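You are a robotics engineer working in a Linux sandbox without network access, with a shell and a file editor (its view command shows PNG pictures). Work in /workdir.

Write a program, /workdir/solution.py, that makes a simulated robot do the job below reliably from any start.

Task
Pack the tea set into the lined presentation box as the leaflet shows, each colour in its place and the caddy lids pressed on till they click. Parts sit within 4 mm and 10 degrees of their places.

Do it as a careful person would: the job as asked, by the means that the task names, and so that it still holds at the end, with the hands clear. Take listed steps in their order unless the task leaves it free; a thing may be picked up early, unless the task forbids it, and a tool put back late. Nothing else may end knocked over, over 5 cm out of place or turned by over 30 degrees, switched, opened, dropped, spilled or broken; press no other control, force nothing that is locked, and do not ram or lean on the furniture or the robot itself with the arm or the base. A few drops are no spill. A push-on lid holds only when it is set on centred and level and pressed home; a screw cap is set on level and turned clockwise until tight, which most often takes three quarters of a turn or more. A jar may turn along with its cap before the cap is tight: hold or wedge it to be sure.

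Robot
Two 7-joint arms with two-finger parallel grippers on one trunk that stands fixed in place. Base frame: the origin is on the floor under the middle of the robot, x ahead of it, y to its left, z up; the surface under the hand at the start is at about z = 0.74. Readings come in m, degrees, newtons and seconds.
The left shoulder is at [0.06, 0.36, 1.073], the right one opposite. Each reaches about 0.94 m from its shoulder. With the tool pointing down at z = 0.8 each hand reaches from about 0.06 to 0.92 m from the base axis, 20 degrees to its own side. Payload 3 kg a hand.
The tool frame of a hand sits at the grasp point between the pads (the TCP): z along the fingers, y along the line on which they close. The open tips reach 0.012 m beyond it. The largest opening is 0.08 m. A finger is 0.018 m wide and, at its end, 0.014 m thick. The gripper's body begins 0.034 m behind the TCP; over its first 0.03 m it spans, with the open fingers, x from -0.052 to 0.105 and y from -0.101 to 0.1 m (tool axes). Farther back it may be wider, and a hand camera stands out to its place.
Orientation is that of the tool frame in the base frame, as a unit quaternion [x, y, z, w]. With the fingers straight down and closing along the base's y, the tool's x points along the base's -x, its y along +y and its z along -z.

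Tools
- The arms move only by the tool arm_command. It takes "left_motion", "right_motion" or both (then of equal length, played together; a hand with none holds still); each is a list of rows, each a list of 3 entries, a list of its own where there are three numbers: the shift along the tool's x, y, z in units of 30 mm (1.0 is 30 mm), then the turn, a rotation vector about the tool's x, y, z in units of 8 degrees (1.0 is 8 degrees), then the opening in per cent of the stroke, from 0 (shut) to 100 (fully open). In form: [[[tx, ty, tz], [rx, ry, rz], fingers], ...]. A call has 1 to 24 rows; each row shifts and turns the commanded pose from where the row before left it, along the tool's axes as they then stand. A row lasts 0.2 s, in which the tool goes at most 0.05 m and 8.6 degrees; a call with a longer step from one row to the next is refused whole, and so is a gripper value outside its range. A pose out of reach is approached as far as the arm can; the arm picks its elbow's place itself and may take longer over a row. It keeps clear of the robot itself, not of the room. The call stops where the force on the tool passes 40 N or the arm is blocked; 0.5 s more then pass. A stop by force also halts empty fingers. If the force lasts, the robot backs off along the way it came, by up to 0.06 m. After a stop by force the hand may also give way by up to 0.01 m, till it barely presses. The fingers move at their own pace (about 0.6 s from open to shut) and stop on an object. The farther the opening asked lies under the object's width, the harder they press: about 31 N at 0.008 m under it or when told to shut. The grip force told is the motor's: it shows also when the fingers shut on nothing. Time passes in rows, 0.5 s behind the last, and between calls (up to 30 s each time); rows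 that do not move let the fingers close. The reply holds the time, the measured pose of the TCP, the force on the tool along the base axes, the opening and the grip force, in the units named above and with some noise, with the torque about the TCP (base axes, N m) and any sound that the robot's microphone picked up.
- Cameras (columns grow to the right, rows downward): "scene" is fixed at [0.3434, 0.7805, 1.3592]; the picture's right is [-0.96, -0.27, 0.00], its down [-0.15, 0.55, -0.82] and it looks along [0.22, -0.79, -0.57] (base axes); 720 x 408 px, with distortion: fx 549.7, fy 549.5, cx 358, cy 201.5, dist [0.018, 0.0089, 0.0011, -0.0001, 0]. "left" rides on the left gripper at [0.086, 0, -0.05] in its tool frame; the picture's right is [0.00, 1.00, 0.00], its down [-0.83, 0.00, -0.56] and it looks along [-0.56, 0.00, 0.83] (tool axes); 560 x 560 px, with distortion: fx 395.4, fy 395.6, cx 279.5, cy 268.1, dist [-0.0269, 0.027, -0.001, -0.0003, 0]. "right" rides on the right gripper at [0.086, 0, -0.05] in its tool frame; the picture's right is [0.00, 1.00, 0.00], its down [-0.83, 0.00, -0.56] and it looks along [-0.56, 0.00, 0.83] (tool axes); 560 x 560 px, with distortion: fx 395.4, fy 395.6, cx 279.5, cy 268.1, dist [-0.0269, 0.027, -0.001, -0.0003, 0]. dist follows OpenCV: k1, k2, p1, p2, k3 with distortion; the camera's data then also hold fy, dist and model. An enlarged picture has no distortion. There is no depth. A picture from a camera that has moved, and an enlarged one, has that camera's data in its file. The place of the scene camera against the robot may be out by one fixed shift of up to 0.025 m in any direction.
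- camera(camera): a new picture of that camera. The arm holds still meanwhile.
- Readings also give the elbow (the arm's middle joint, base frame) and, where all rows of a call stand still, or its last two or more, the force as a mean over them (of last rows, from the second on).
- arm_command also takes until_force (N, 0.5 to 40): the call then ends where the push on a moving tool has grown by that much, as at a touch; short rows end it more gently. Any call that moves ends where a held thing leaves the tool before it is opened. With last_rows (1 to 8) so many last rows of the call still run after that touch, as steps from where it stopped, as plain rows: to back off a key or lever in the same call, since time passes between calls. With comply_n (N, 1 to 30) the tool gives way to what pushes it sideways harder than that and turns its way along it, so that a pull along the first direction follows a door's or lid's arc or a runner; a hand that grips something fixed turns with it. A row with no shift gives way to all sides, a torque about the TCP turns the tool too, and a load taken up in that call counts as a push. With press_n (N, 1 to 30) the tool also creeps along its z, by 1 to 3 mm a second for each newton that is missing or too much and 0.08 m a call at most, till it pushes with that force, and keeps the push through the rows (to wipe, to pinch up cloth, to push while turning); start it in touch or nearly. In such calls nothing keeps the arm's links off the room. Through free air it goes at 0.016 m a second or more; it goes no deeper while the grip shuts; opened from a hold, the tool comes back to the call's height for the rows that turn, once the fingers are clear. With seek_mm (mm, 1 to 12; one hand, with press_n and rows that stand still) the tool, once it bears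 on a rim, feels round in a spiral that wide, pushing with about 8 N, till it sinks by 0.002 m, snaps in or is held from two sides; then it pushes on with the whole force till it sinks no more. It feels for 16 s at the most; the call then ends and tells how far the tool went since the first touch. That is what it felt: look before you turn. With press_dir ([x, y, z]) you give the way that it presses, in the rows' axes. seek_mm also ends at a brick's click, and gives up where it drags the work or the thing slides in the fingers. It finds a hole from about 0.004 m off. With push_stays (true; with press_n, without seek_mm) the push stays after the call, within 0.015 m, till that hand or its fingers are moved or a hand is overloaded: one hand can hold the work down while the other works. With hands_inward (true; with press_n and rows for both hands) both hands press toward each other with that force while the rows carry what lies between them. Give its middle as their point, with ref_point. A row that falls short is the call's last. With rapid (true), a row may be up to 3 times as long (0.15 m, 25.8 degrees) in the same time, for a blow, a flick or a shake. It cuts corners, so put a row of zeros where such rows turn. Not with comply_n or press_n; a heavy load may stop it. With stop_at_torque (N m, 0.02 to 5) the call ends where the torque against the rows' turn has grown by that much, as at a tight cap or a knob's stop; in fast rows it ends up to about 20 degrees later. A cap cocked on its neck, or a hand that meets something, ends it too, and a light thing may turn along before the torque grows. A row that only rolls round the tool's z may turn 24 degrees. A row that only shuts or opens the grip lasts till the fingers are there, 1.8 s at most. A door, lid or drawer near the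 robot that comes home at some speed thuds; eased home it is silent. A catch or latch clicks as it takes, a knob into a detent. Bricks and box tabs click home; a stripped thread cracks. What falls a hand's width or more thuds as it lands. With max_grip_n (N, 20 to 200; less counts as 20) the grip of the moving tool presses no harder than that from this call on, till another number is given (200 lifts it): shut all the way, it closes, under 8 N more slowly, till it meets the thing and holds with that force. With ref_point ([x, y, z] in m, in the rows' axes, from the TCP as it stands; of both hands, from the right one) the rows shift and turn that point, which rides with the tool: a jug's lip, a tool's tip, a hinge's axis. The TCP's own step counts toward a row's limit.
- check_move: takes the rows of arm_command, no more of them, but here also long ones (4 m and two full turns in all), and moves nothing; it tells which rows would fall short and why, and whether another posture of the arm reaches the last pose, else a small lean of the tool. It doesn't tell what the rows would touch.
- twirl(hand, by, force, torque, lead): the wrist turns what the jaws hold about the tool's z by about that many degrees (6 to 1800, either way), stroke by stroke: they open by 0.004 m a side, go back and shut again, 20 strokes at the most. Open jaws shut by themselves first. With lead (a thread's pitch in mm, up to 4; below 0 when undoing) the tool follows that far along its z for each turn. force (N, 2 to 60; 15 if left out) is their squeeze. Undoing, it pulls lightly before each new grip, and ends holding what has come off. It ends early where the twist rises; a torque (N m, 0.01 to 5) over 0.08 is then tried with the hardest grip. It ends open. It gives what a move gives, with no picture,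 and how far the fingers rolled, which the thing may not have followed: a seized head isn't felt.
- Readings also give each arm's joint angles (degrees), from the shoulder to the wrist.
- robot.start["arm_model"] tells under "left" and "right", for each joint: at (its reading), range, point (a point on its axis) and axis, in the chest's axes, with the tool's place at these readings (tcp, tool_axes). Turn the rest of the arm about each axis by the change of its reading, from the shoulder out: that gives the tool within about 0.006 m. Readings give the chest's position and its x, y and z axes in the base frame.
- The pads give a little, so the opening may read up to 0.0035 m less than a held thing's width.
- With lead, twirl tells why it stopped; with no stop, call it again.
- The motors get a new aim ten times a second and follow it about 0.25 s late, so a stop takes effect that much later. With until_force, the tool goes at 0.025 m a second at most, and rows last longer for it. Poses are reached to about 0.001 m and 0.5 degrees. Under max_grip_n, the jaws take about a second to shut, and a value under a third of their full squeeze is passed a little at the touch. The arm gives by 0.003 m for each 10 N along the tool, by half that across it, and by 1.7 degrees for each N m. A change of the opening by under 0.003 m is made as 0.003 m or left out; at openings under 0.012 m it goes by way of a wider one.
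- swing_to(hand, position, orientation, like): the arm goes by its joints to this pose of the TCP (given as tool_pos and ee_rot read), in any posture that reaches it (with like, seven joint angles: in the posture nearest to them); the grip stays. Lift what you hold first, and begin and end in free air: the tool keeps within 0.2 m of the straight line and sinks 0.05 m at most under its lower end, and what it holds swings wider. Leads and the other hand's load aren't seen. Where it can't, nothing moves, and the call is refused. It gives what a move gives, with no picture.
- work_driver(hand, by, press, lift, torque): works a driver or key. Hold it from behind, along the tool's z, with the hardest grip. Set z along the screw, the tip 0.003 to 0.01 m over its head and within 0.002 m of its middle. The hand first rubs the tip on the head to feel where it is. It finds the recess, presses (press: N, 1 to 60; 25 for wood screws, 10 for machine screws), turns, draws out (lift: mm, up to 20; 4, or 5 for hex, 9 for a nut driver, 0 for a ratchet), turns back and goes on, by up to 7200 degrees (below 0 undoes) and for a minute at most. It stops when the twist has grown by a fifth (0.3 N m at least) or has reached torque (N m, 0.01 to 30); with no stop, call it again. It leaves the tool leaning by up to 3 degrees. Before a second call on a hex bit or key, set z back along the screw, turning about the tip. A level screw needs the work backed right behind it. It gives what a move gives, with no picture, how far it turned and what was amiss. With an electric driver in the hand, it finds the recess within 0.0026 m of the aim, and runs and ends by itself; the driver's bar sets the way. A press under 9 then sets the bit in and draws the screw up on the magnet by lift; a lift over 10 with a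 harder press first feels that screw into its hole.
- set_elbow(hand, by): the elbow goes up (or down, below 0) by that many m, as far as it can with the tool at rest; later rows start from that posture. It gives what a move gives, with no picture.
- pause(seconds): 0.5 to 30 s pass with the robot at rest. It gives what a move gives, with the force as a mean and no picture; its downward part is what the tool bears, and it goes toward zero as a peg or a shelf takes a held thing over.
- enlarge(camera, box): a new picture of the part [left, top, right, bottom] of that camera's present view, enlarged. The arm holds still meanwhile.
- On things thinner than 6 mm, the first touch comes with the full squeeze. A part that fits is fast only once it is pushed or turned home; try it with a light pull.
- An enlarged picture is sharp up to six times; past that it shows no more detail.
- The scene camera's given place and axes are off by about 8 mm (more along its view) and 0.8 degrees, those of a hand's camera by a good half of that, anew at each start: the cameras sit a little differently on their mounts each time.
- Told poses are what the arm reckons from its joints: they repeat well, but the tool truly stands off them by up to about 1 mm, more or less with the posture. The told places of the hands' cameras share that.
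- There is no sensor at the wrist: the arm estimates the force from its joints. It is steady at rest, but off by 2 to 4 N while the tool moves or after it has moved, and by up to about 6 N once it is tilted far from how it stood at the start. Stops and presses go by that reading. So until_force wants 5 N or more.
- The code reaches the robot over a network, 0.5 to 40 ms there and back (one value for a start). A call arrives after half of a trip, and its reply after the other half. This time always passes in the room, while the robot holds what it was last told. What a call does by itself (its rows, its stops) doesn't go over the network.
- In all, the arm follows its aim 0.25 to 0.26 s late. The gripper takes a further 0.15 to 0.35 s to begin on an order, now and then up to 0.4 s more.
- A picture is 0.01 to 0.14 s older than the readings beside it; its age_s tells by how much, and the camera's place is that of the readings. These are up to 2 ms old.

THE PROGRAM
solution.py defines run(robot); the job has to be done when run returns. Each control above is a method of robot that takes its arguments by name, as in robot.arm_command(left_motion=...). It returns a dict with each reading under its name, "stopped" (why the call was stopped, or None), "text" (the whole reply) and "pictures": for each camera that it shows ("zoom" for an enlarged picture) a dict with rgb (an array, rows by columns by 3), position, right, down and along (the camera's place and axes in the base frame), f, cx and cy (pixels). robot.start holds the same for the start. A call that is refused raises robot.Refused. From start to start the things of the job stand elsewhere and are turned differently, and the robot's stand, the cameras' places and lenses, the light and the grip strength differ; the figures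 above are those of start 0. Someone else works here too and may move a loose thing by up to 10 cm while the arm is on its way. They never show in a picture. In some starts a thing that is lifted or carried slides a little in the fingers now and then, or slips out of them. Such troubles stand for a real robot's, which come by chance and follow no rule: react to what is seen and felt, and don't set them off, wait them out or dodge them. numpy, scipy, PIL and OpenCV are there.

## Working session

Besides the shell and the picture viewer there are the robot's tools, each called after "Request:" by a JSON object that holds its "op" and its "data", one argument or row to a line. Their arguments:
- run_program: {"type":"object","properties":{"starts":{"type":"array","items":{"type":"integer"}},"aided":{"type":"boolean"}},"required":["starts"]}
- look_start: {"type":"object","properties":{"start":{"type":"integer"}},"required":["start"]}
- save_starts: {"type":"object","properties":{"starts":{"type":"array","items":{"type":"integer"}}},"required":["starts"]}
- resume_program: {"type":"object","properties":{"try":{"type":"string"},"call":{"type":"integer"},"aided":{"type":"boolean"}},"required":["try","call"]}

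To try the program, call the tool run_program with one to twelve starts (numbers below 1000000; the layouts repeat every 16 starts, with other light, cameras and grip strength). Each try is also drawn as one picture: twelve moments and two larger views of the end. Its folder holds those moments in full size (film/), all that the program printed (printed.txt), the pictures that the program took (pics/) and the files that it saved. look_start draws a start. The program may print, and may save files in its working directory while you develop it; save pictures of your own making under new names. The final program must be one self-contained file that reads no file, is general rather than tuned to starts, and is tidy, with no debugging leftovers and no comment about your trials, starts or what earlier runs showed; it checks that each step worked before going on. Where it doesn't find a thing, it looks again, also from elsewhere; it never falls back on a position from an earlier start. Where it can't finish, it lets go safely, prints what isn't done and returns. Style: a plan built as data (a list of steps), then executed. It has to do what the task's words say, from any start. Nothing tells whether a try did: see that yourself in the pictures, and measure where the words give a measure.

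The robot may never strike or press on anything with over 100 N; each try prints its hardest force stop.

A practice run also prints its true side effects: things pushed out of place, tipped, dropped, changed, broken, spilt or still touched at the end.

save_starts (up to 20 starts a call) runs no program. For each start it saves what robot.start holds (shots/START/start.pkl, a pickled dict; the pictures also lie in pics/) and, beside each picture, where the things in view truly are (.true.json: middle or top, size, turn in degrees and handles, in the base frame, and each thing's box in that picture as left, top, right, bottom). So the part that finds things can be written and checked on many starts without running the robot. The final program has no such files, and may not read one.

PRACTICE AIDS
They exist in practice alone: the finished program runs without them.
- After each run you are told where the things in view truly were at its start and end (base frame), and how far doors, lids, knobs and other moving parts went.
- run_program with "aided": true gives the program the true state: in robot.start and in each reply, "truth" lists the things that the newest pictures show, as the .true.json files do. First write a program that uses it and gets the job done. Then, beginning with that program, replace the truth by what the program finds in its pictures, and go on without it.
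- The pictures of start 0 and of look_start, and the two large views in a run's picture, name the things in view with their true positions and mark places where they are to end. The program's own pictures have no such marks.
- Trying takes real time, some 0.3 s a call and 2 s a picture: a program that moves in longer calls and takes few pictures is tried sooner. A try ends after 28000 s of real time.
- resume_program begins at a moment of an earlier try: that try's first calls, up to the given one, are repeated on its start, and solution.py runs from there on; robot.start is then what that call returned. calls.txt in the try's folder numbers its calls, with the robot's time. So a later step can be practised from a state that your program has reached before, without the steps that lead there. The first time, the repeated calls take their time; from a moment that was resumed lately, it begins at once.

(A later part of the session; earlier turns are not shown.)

```bash
cd /workdir && wc -l src/*.py dev/*.py && cat dev/build.sh && cat dev/debug.py dev/drop.py
```

```text
   167 src/00_head.py
   201 src/10_shapes.py
   219 src/15_set.py
   290 src/20_vision.py
   383 src/30_scene.py
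   136 src/35_strays.py
   159 src/40_reach.py
   279 src/50_planner.py
   153 src/60_hand.py
   408 src/70_job.py
    31 dev/box0.py
    27 dev/box1.py
    26 dev/c1.py
     8 dev/c2.py
    22 dev/cal1.py
    19 dev/data.py
    77 dev/debug.py
    35 dev/drop.py
    90 dev/e1.py
    16 dev/e2.py
     6 dev/e3.py
     7 dev/ed.py
    11 dev/el.py
    13 dev/end.py
    18 dev/f2.py
   118 dev/fl.py
    13 dev/fm.py
    33 dev/fv.py
    22 dev/h1.py
    27 dev/h2.py
     8 dev/h3.py
    13 dev/h4.py
    17 dev/h5.py
     9 dev/lab.py
    44 dev/lib0.py
    33 dev/lib1.py
    31 dev/mkx2.py
    25 dev/model_run.py
    12 dev/mont.py
    17 dev/mosaic.py
    35 dev/opt.py
    18 dev/ov.py
    39 dev/p1.py
     9 dev/p2.py
    45 dev/p3.py
    26 dev/prof.py
    34 dev/pt.py
    56 dev/q.py
    10 dev/q2.py
    22 dev/q3.py
    31 dev/r1.py
    23 dev/rec.py
    11 dev/s1.py
    13 dev/sites.py
    16 dev/sl.py
    13 dev/t1.py
    27 dev/t10.py
    18 dev/t2.py
    41 dev/t3.py
    29 dev/t4.py
    17 dev/t5.py
    27 dev/t6.py
    23 dev/t7.py
    20 dev/t8.py
    26 dev/t9.py
    53 dev/v0.py
    24 dev/x1.py
    17 dev/x3.py
    45 dev/x4.py
    18 dev/y1.py
    11 dev/y2.py
    14 dev/y3.py
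    19 dev/y4.py
    10 dev/y5.py
    13 dev/y6.py
     6 dev/y7.py
    27 dev/zv.py
  4109 total
#!/bin/bash
cd /workdir; cat src/*.py > solution.py; [ "$1" = debug ] && cat dev/debug.py >> solution.py; python3 -m py_compile solution.py && wc -l solution.py


# ======== dev only ========
import pickle, time, traceback, functools
_log = open('log.txt', 'w', buffering=1); _state = {'t': 0, 'n': 0, 'pic': 0}; _snaps = []
def L(*a): print('%4d %6.1f' % (_state['n'], _state['t']), *a, file=_log)
def _r(v, k=1): return np.round(np.asarray(v, float), k).tolist()
def _d(a, b):
    d = inverse(a) @ b
    return 'd%s r%s' % (_r(d[:3, 3] * 1e3), _r(np.degrees(Rotation.from_matrix(d[:3, :3]).as_rotvec())))
class Recorder:
    def __init__(s, robot):
        s._r = robot; s.start = robot.start; s.Refused = robot.Refused; s._log = [('start', {}, s._slim(robot.start))]
    def _slim(s, r):
        r = dict(r)
        if r.get('pictures'): r['pictures'] = {c: {k: v for k, v in p.items() if k != 'rgb'} for c, p in r['pictures'].items()}
        return r
    def __getattr__(s, name):
        def f(**kw):
            _state['n'] += 1
            try: r = getattr(s._r, name)(**kw)
            except s.Refused as e:
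                s._log.append((name, kw, {'refused': str(e)})); L('REFUSED', e); raise
            s._log.append((name, kw, s._slim(r))); _state['t'] = r.get('t', _state['t']); _state['last'] = r
            if r.get('pictures'): _state['pic'] += 1
            extra = [l for l in r['text'].split('\n') if not l.startswith(('left_', 'right_', 'chest', 't:', 'taken', 'stops so far')) and 'allow a turn' not in l and 'as much as was asked' not in l]
            if extra: L('   TEXT', ' | '.join(extra)[:400])
            return r
        return f
def _wrap(owner, name, after):
    f = getattr(owner, name) if owner else globals()[name]
    def g(*a, **k):
        t = time.process_time(); r = f(*a, **k); after(r, time.process_time() - t, *a, **k); return r
    setattr(owner, name, g) if owner else globals().__setitem__(name, g)
def _pick(tag):
    def after(p, dt, s, *a):
        if p: L(tag, p.step.part, p.hand.name, 'direct' if p.direct else 'RELAY', 'price %.1f' % p.price, _r(p.tool[:3, 3], 3), _r(p.hand.arm.stance(p.tool)[3:], 0), 'open %.1f' % (p.opening * 1e3), 'rough' * p.grasps.rough, '%.1fs' % dt)
    return after
_wrap(Planner, 'choose', _pick('== CHOOSE')); _wrap(Planner, 'early', _pick('== EARLY')); _wrap(Job, 'approach', _pick('  final'))
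_wrap(Planner, 'seat', lambda p, dt, *a: L('  seat', p and 'price %.1f open %.1f drop %.1f' % (p.price, p.opening * 1e3, p.drop * 1e3)))
def _played(r, dt, h, poses, **k):
    R = _state['last']
    L('    %s %s n%d' % (h.name[0], 'feel' if k else 'move', len(poses)), 'STOP' * r, 'z %.1f' % ((h.tool[2, 3] - .74) * 1e3), 'err', _r((h.tool[:3, 3] - poses[-1][:3, 3]) * 1e3), '%.1fdeg' % np.degrees(Rotation.from_matrix((inverse(h.tool) @ poses[-1])[:3, :3]).magnitude()),
      'w %.1f' % (h.width * 1e3), 'F', R[h.name + '_ft_force'], 'q', _r(R[h.name + '_joint angles'], 0) if len(poses) > 8 and not k else '')
_wrap(Hand, 'play', _played)
def _looked(v, dt, h): v.index = _state['pic']; v.call = _state['n']; v.hand = h.name
_wrap(Hand, 'look', _looked)
_fit = fit
def fit(shape, pose, views, freedom, pivot=None, floor=0.0):
    m = _fit(shape, pose, views, freedom, pivot, floor)
    if _state.get('verbose'):
        name = next((k for k, v in globals().items() if isinstance(v, Kind) and v.shape is shape), '?')
        L('      fit', name, 'pic', [v.call for v in views][:3], 'score %.2f seen %.2f' % (m.score, m.seen), _d(pose, m.pose) if pivot is None else 'held ' + _d(frame(views[0].tool[:3, :3], pivot), m.pose @ inverse(pose) @ frame(views[0].tool[:3, :3], pivot)))
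        _snaps.append(dict(name=name, pose=pose, out=m.pose, score=m.score, seen=m.seen, freedom=np.array(freedom, float), pivot=pivot, floor=floor, views=[(v.index, v.call, v.hand, v.tool, v.width, v.eye.mount, v.eye.wood, np.packbits(v.open) if len(views) == 1 else None) for v in views]))
    return m
def _verbose(owner, name):
    f = getattr(owner, name)
    def g(*a, **k):
        was = _state.get('verbose'); _state['verbose'] = True
        try: return f(*a, **k)
        finally: _state['verbose'] = was
    setattr(owner, name, g)
for _n in ('remeasure', 'measure_box', 'measure_held', 'sits_right'): _verbose(Scene, _n)
_verbose(Job, 'sight_base')
def _stock(r, dt, s, *a):
    L('STOCK %.0fs' % dt, 'table', s.table, 'lost', [t.name for t in [s.leaflet, *s.parts.values()] if t.lost], 'box', _r(s.box.place, 4))
_wrap(Scene, 'take_stock', _stock); _wrap(Scene, 'review', _stock)
_init = Trouble.__init__
def _tinit(s, *a): _init(s, *a); L('!! TROUBLE', *a)
Trouble.__init__ = _tinit
_run = run
def run(robot):
    r = Recorder(robot); t = time.time()
    try: _run(r)
    except Exception: L(traceback.format_exc()); raise
    finally:
        L('END real %.0f cpu %.0f' % (time.time() - t, time.process_time())); pickle.dump(r._log, open('rec.pkl', 'wb')); pickle.dump(_snaps, open('fits.pkl', 'wb'))


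# ======== dev only: lets parts fall during carries ========
_rng = None; _dropped = {}
_getattr0 = Recorder.__getattr__
def _getattr1(s, name):
    f = _getattr0(s, name)
    if name != 'arm_command': return f
    def g(**kw):
        key = next(k for k in kw if k.endswith('_motion')); rows = kw[key]
        if _state.get('drop') is None or len(kw) > 1: return f(**kw)
        n = _state['drop']
        if n >= len(rows) - 1 and _state['calls'] < 1:
            _state['drop'] = max(0, n - len(rows)); _state['calls'] += 1; return f(**kw)
        _state['drop'] = None; n = min(n, max(0, len(rows) - 3))
        rows = [list(r) for r in rows[:n + 4]]
        for r in rows[n:]: r[2] = _state['wide']
        f(**{key: rows}); L('@@ DROP', _state['who'])
        return dict(f(**{key: [[[0, 0, 0], [0, 0, 0], 0.0]]}), stopped='dropped')
    return g
Recorder.__getattr__ = _getattr1
_take0 = Job.take
def _take1(job, pick):
    global _rng
    _rng = _rng or np.random.default_rng(int(abs(job.hands[0].robot.start['left_tool_pos'][0]) * 1e4) + SEED)
    _take0(job, pick); name = pick.step.part; h = pick.hand
    if _dropped.setdefault(name, 0) == 0 and pick.direct and WHO(name) and _rng.uniform() < RATE:
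        _dropped[name] = 1; _state.update(drop=int(_rng.integers(0, 12)), calls=0, who=name, wide=min(100.0, (h.width + .012) / .0008))
        if _rng.uniform() < TILT:
            _state['drop'] = None; spot, _ = next(job.planner.free_spots(h.load.part, job.planner.room(), [h]))
            if _rng.uniform() < INBOX: spot = job.scene.box.place[:2] + _rng.uniform(-1, 1, 2) * [.08, .14]
            st = h.arm.stance(h.tool); st[:3] = *spot, job.scene.table + .1 + .06 * job.scene.over_box(np.r_[spot, 0]); st[3] = 180 * -h.arm.side + _rng.uniform(-30, 30); st[4:] = -_rng.uniform(40, 65), 0
            job.travel(h, pose_of(st)); _state.update(drop=0, calls=1); h.play(np.array(4 * [h.tool]))
    elif name in _dropped: _dropped[name] = 1
Job.take = _take1
```

```bash
cd /workdir && cat src/70_job.py
```

```text
# ---------------------------------------------------------------------------
# The job
# ---------------------------------------------------------------------------

# Each hand's views of the table: (x, y toward its own side, distance, yaw, elevation)
SURVEY = [(0.58, 0.48, 0.42, 0, 72), (0.45, 0.24, 0.42, 0, 80), (0.78, 0.27, 0.45, 0, 62),
          (0.76, 0.03, 0.46, -25, 60), (0.50, 0.00, 0.40, -70, 75), (0.80, 0.02, 0.40, -185, 88),
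          (0.82, 0.32, 0.40, -170, 88), (0.74, 0.50, 0.40, -150, 88), (0.60, 0.50, 0.40, -75, 70)]
# Views of one place: (yaw, elevation)
GLANCES = [(0, 75), (-75, 75), (-165, 85), (0, 58), (40, 65), (-40, 62), (-120, 80), (-25, 48), (25, 48)]
# Shifts at which to try a part that catches on the rim of its seat, in mm: (ahead, aside) as the hand sees it
PECKS = [(0, 0), (2.4, 0), (-2.4, 0), (0, 1.8), (0, -1.8), (4.8, 0), (-4.8, 0), (2, 2), (-2, 2), (-2, -2), (2, -2)]

POISE = 28 * MM         # a held part and its seat are looked at this far above where the two first touch
CLICK_N = 28
TRIES = 7


class Job:
    def __init__(self, robot):
        self.hands = [Hand(robot, "left"), Hand(robot, "right")]
        self.scene = Scene()
        self.planner = Planner(self.scene, self.hands)
        self.setbacks = dict.fromkeys(PLAN, 0)

    # -- getting about and looking

    def go(self, hand, tool):
        hand.raise_elbow()
        hand.follow(self.planner.room().route(hand.arm, hand.tool, tool, hand.boxes(), bool(hand.load)))

    def park(self, hand):
        if not hand.near(hand.home, 0.02, 10):
            self.go(hand, hand.home)

    def travel(self, hand, tool):
        """Take one hand somewhere, with the other out of its way."""
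        self.park(self.planner.other(hand))
        self.go(hand, tool)

    def view_from(self, hand, tool):
        self.travel(hand, tool)
        view = hand.look()
        if hand.load:
            view.blank(apply(hand.tool, corners(hand.boxes()[-1], 4 * MM)))
        return view

    def survey(self, shift=0.0):
        views = []
        for hand in self.hands:
            hand.opening = FULL_OPENING
            views += [self.view_from(hand, hand.viewpoint([x + shift, y * hand.arm.side, self.scene.table], *angle))
                      for x, y, *angle in SURVEY]
        return views

    def glance(self, place, count, hand=None, distance=0.33):
        """A few views of one place, from different sides."""
        hand = hand or min(self.hands, key=lambda hand: np.linalg.norm(hand.arm.shoulder - place))
        hand.opening = hand.opening if hand.load else FULL_OPENING
        tools = np.array([hand.viewpoint(place, distance, *angle) for angle in GLANCES])
        price = hand.arm.strain(tools) + 9 * (self.planner.room().body_gap(hand.arm, tools, 0.03) < 0.02)
        return [self.view_from(hand, tool) for tool in tools[price < 3][:count]]

    def take_stock(self):
        for shift in (0.0, -0.04, 0.02):
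            try:
                return self.scene.take_stock(self.survey(shift))
            except Trouble as trouble:
                print(f"{trouble}; looking again")
        raise Trouble("the table could not be made out")

    def searches(self, part):
        """Views in which to look for a part, and their area: round where it last was, then all over the table."""
        if part.pose is not None:
            yield self.glance(part.middle, 3), (part.middle[:2] - 0.22, part.middle[:2] + 0.22)
        yield self.survey(-0.02), WORK_AREA

    def find(self, step):
        """Look for a lost part, and make sure of it from close by."""
        part = self.scene[step.part]
        for views, area in self.searches(part):
            self.scene.review(views)
            for spot in guesses(self.scene, part, views, area):
                close = self.glance(spot, 4, distance=0.22)
                match = pin_down(self.scene, part, close if len(close) > 2 else close + views, spot)
                if match.score > 0.7:
                    self.scene.settle(part, match, close)
                    if self.ready(step) and alike(part.pose, self.scene.seat(step), 4 * MM, 180) and not part.fallen:
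                        part.base = self.scene[step.base] if self.scene.sits_right(step, close) else None
                    return
        raise Trouble(f"the {part.name} was not found")

    # -- taking a part up

    def approach(self, pick):
        """Look at the part from just off its grasp and choose the grasp again, till the choice stands."""
        part = self.scene[pick.step.part]
        for _ in range(3):
            hand, hand.opening, before = pick.hand, pick.opening, part.pose
            if not self.scene.remeasure(part, [self.view_from(hand, raised(pick.tool, HOVER, pick.way))]):
                raise Trouble(f"the {part.name} is not where it was")
            if part.fallen:
                return pick._replace(tool=part.pose @ inverse(before) @ pick.tool)
            again = self.planner.direct(pick.step) if pick.direct else self.planner.relay(pick.step)
            if not again or again.price > pick.price + REGRIP_PRICE:
                break
            pick = again
            if pick.hand is hand and hand.near(raised(pick.tool, HOVER), 15 * MM, 12):
                return pick
        raise Trouble(f"the {part.name} needs another grasp")

    def take(self, pick):
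        hand, part = pick.hand, self.scene[pick.step.part]
        if abs(pick.opening - hand.opening) > MM:
            hand.grip(pick.opening)
        if not hand.close_on(pick):
            self.planner.failed.append(pick.tool)
            part.lost = True
            raise Trouble(f"the {part.name} could not be gripped")
        hand.load, part.held = Load(pick.step, part, pick.grasps, pick.hold), True
        hand.lift(0.03)

    def hand_over(self, giver, pick):
        """Pass the held part to the other hand, whose pick is given in the giver's frame."""
        taker, part = pick.hand, giver.load.part
        tool = meeting(giver.arm, taker.arm, pick.tool, MEETING)[1]
        pick, taker.opening = pick._replace(tool=tool @ pick.tool, way=-(tool @ pick.tool)[:3, 2]), pick.opening
        self.park(taker)
        for hand, pose in ((giver, tool), (taker, backed(pick.tool, HOVER))):
            self.go(hand, pose_of(hand.wing(pose)))
            hand.meets = True
            hand.follow([hand.arm.stance(pose)])
        if not taker.close_on(pick):
            raise Trouble(f"the {part.name} could not be passed to the other hand")
        giver.load, taker.load = None, Load(pick.step, part, pick.grasps, pick.hold)
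        giver.grip(giver.width + GIVING_PLAY)
        giver.draw_back()
        taker.draw_back()

    def right(self, hand):
        """Stand up a fallen part that the hand holds; it goes from hand to hand till one of them can."""
        step, part = hand.load[:2]
        for _ in range(2):
            self.sight_load(hand)
            move = self.planner.righting(step, hand, *hand.load[2:], self.planner.ideal(step))
            if not isinstance(move, Pick):
                break
            self.hand_over(hand, move)
            hand = move.hand
        if part.kind is COASTER:
            return self.pack(hand)
        self.set_aside(hand)
        part.lost = True

    def rake(self, pick):
        """Draw a part that lies too far out to be gripped nearer with the fingertips."""
        hand, part = pick.hand, self.scene[pick.step.part]
        hand.opening = 0
        there = self.scene.remeasure(part, [self.view_from(hand, raised(pick.tool, HOVER))])
        if not there or not (pick := self.planner.rake(pick.step)) or pick.hand is not hand:
            raise Trouble(f"the {part.name} is not where it was")
        self.travel(hand, raised(pick.tool, 0.03))
        hand.lower(raised(pick.tool, 10 * MM), 5 * MM)
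        hand.lower(raised(pick.tool, -3 * MM), MM, 5)
        start = hand.tool
        hand.drag(raking(start) @ start)
        self.scene.move(part, frame(np.eye(3), (hand.tool - start)[:3, 3] * [1, 1, 0]) @ part.pose)
        hand.lift(HOVER)
        self.scene.remeasure(part, [hand.look()])

    # -- setting it down

    def let_go(self, hand, opening, pose):
        part, hand.load = hand.load.part, None
        part.held = False
        self.scene.move(part, pose)
        hand.grip(opening)
        hand.lift(HOVER)

    def sight_load(self, hand):
        """Measure how the hand holds its part. Gives the picture without the part, or None if it wasn't made out."""
        view, part = hand.look(), hand.load.part
        hold = self.scene.measure_held(part, view, hand.load.hold)
        if hold is None:
            return None
        hand.load = hand.load._replace(hold=hold)
        view.blank(apply(hand.tool @ hold, part.shape.skin * 1.04))
        return view

    def set_aside(self, hand):
        """Stand the held part on a free spot of the table, or else back where it came from."""
        if not hand.load.grasps.rough:
            self.sight_load(hand)
        step, part, grasps, hold = hand.load
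        for tries_left in (3, 2, 1, 0):
            put = tries_left and self.planner.rest(step, hand, grasps, hold, self.planner.ideal(step))
            put = put or self.planner.lay(step, hand, grasps, hold)
            tool = put.pose @ inverse(hold)
            self.travel(hand, raised(tool, 0.05))
            if not hand.lower(raised(tool, 14 * MM), 5 * MM) or not tries_left:
                hand.lower(raised(tool, -5 * MM), 2.5 * MM)
                return self.let_go(hand, put.opening, put.pose)
            self.scene.taken = np.vstack([self.scene.taken, put.pose[:2, 3]])
            hand.lift(0.04)

    def sight_base(self, hand, view):
        """Measure what the held part goes into. Tells whether the view showed it where it had been."""
        base = self.scene[hand.load.step.base]
        if base is self.scene.box:
            return self.scene.measure_box([view])
        match = self.scene.measure(base, [view], standing(base.kind, 3 * MM) + [RISE])
        if match.score > 0.5:
            self.scene.move(base, match.pose)
        return match.score > 0.5

    def seek_base(self, hand):
        """Look from farther off for the box, and for the vessel in it that is to take the held part."""
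        views = self.glance(self.scene.box.place, 2, hand)
        self.scene.review(views)
        for step in PLAN:
            if step.part == hand.load.step.base:
                self.confirm(step, views)

    def insert(self, hand, put, again):
        """Lower the held part into its seat; after a miss, try round that as well. Tells whether it went in."""
        step, seat = hand.load.step, put.pose @ inverse(hand.load.hold)
        aside = unit(seat[:3, 1] * [1, 1, 0])
        deep = max(put.drop + 2.5 * MM, (0.6 if again or step.click else 0.3) * step.entry * MM)
        for peck in PECKS if again else PECKS[:1]:
            tool = frame(np.eye(3), np.dot(peck, [np.cross(aside, UP), aside]) * MM) @ seat
            over = raised(tool, (step.entry + 6) * MM)
            if any(peck):
                hand.lift(over[2, 3] + 3 * MM - hand.tool[2, 3])
            if hand.lower(over, 5 * MM):
                break
            hand.lower(raised(tool, put.drop or -2.5 * MM), 2 * MM)
            if hand.tool[2, 3] - seat[2, 3] < deep:
                return True
        return False

    def pack(self, hand):
        step, part, grasps, _ = hand.load
        misses, sought = 0, False

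        def poise():
            put = self.planner.seat(step, hand, grasps, hand.load.hold)
            return put, put and raised(put.pose, step.entry * MM + POISE) @ inverse(hand.load.hold)

        for _ in range(5):
            put, above = poise()
            if not put or misses == 3:
                break
            self.travel(hand, above)
            view = self.sight_load(hand)
            if not view:
                break
            if not self.sight_base(hand, view) and not sought:
                sought = True
                self.seek_base(hand)
            put, above = poise()
            if put and hand.near(above, 8 * MM, 5):
                hand.heard = ""
                if self.insert(hand, put, again=misses > 0):
                    self.let_go(hand, put.opening, put.pose)
                    part.base, part.clicked = self.scene[step.base], hand.clicked()
                    self.confirm(step, [hand.look()])
                    return self.press(step) if step.click else None
                misses += 1
                hand.lift(above[2, 3] - hand.tool[2, 3])
        raise Trouble(f"the {part.name} did not go in")

    def confirm(self, step, views):
        """Make sure that a packed part sits at its seat, with more views if these leave a doubt."""
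        part = self.scene[step.part]
        self.scene.measure_box(views)
        if self.scene.sits_right(step, views):
            return
        views = self.glance(part.place + part.shape.height / 2 * UP, 3, distance=0.19)
        self.scene.measure_box(views)
        if self.scene.sits_right(step, views) is False:
            part.base = None
            self.scene.remeasure(part, views)
            raise Trouble(f"the {part.name} does not sit right")

    def press(self, step):
        """Press a lid that sits on its caddy with the shut fingers, till it clicks."""
        lid, push = self.scene[step.part], self.planner.push(step)
        if not push:
            raise Trouble(f"there is no way to press the {lid.name}")
        hand, hand.opening, hand.heard = push.hand, 0, ""
        self.travel(hand, raised(push.tool, 0.03))
        hand.lower(raised(push.tool, 4 * MM), 5 * MM)
        hand.slide([raised(push.tool, -CLICK_N * 0.65 * MM)], MM, CLICK_N)
        hand.lift(HOVER)
        lid.clicked = lid.clicked or hand.clicked()
        self.confirm(step, [hand.look()])
        if not lid.clicked:
            raise Trouble(f"the {lid.name} did not click")

    # -- working through the plan

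    def free(self, hand, at_once):
        """Raise a hand clear of the things, and rid it of its load: at once where it is, or else on a free spot."""
        hand.draw_back()
        if hand.load and hand.holding() and at_once:
            hand.lower(raised(hand.tool, self.scene.table - hand.tool[2, 3]), 5 * MM)
            self.let_go(hand, hand.width + 8 * MM, hand.tool @ hand.load.hold)
        if hand.load and not hand.holding():
            part, pose, hand.load = hand.load.part, hand.tool @ hand.load.hold, None
            part.pose, part.lost, part.held = level(*pose[:2, 3], self.scene.table), True, False
        if hand.tool[2, 3] < self.scene.table + 0.1:
            hand.lift(self.scene.table + 0.12 - hand.tool[2, 3])
        if hand.load:
            self.set_aside(hand)

    def attempt(self, task, *arguments):
        """Do a task, and tell whether that went well. After a setback both hands are made free again."""
        def recover(at_once):
            for hand in sorted(self.hands, key=lambda hand: bool(hand.load)):
                self.free(hand, at_once)

        actions = [(task, arguments)] + [(recover, [at_once]) for at_once in (False, False, True, True)]
        for number, (action, values) in enumerate(actions):
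            try:
                action(*values)
                return number == 0
            except Trouble as trouble:
                print(trouble)
        return False

    def done(self, step):
        part = self.scene[step.part]
        return part.base is not None and (part.clicked or not step.click)

    def ready(self, step):
        return step.base == "box" or self.scene[step.base].base is not None

    def due(self, stage):
        """The steps of a stage that are not done, can be done, and have not been given up."""
        return [step for step in PLAN if step.stage == stage and not self.done(step) and self.ready(step)
                and self.setbacks[step] < TRIES]

    def carry_out(self, pick):
        if pick.hold is None:
            return self.rake(pick)
        pick = self.approach(pick)
        self.take(pick)
        if pick.direct:
            self.pack(pick.hand)
        elif pick.hand.load.part.fallen:
            self.right(pick.hand)
        else:
            self.set_aside(pick.hand)

    def try_pick(self, pick, step):
        went_well = self.attempt(self.carry_out, pick)
        self.setbacks[step] += 0.5 * (not pick.direct) if went_well else 1

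    def work(self, stage):
        """Pack the parts of one stage, after fetching those of later stages that it would shut in."""
        while (pick := self.planner.early(stage)) and self.setbacks[pick.step] < 2:
            self.try_pick(pick, pick.step)
        while steps := self.due(stage):
            loose = [step for step in PLAN if not self.scene[step.part].base and self.setbacks[step] < TRIES]
            if step := next((step for step in loose if self.scene[step.part].lost), None):
                self.setbacks[step] += 0.25 if self.attempt(self.find, step) else TRIES / 3
            elif pick := self.planner.tidy(loose, steps):
                self.try_pick(pick, pick.step)
            elif step := next((step for step in steps if self.scene[step.part].base), None):
                self.setbacks[step] += 2 * (not self.attempt(self.press, step))
            elif pick := self.planner.choose(steps):
                self.try_pick(pick, pick.step if pick.step in steps else steps[0])
            else:
                print(f"there is no way to take the {steps[0].part}")
                self.setbacks[steps[0]] += TRIES / 2
                self.scene[steps[0].part].lost = True

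    def inspect(self):
        """Look the box over; a part that does not sit right is due again."""
        views = self.glance(self.scene.box.place, 3)
        self.scene.review(views)
        covered = [part.base for part in self.scene.parts.values()]
        for step in PLAN:
            if self.scene[step.part].base and self.scene[step.part] not in covered:
                self.attempt(self.confirm, step, views)

    def execute(self):
        stages = sorted({step.stage for step in PLAN})
        self.take_stock()
        for _ in range(4):
            for stage in stages:
                self.work(stage)
            self.inspect()
            if not any(map(self.due, stages)):
                break

    def withdraw(self):
        for hand in self.hands:
            hand.opening = FULL_OPENING
            self.park(hand)


def run(robot):
    job = Job(robot)
    job.attempt(job.execute)
    job.attempt(job.withdraw)
    left = [step.part for step in PLAN if not job.done(step)]
    print("Not done: " + ", ".join(left) if left else "The tea set is packed.")
```

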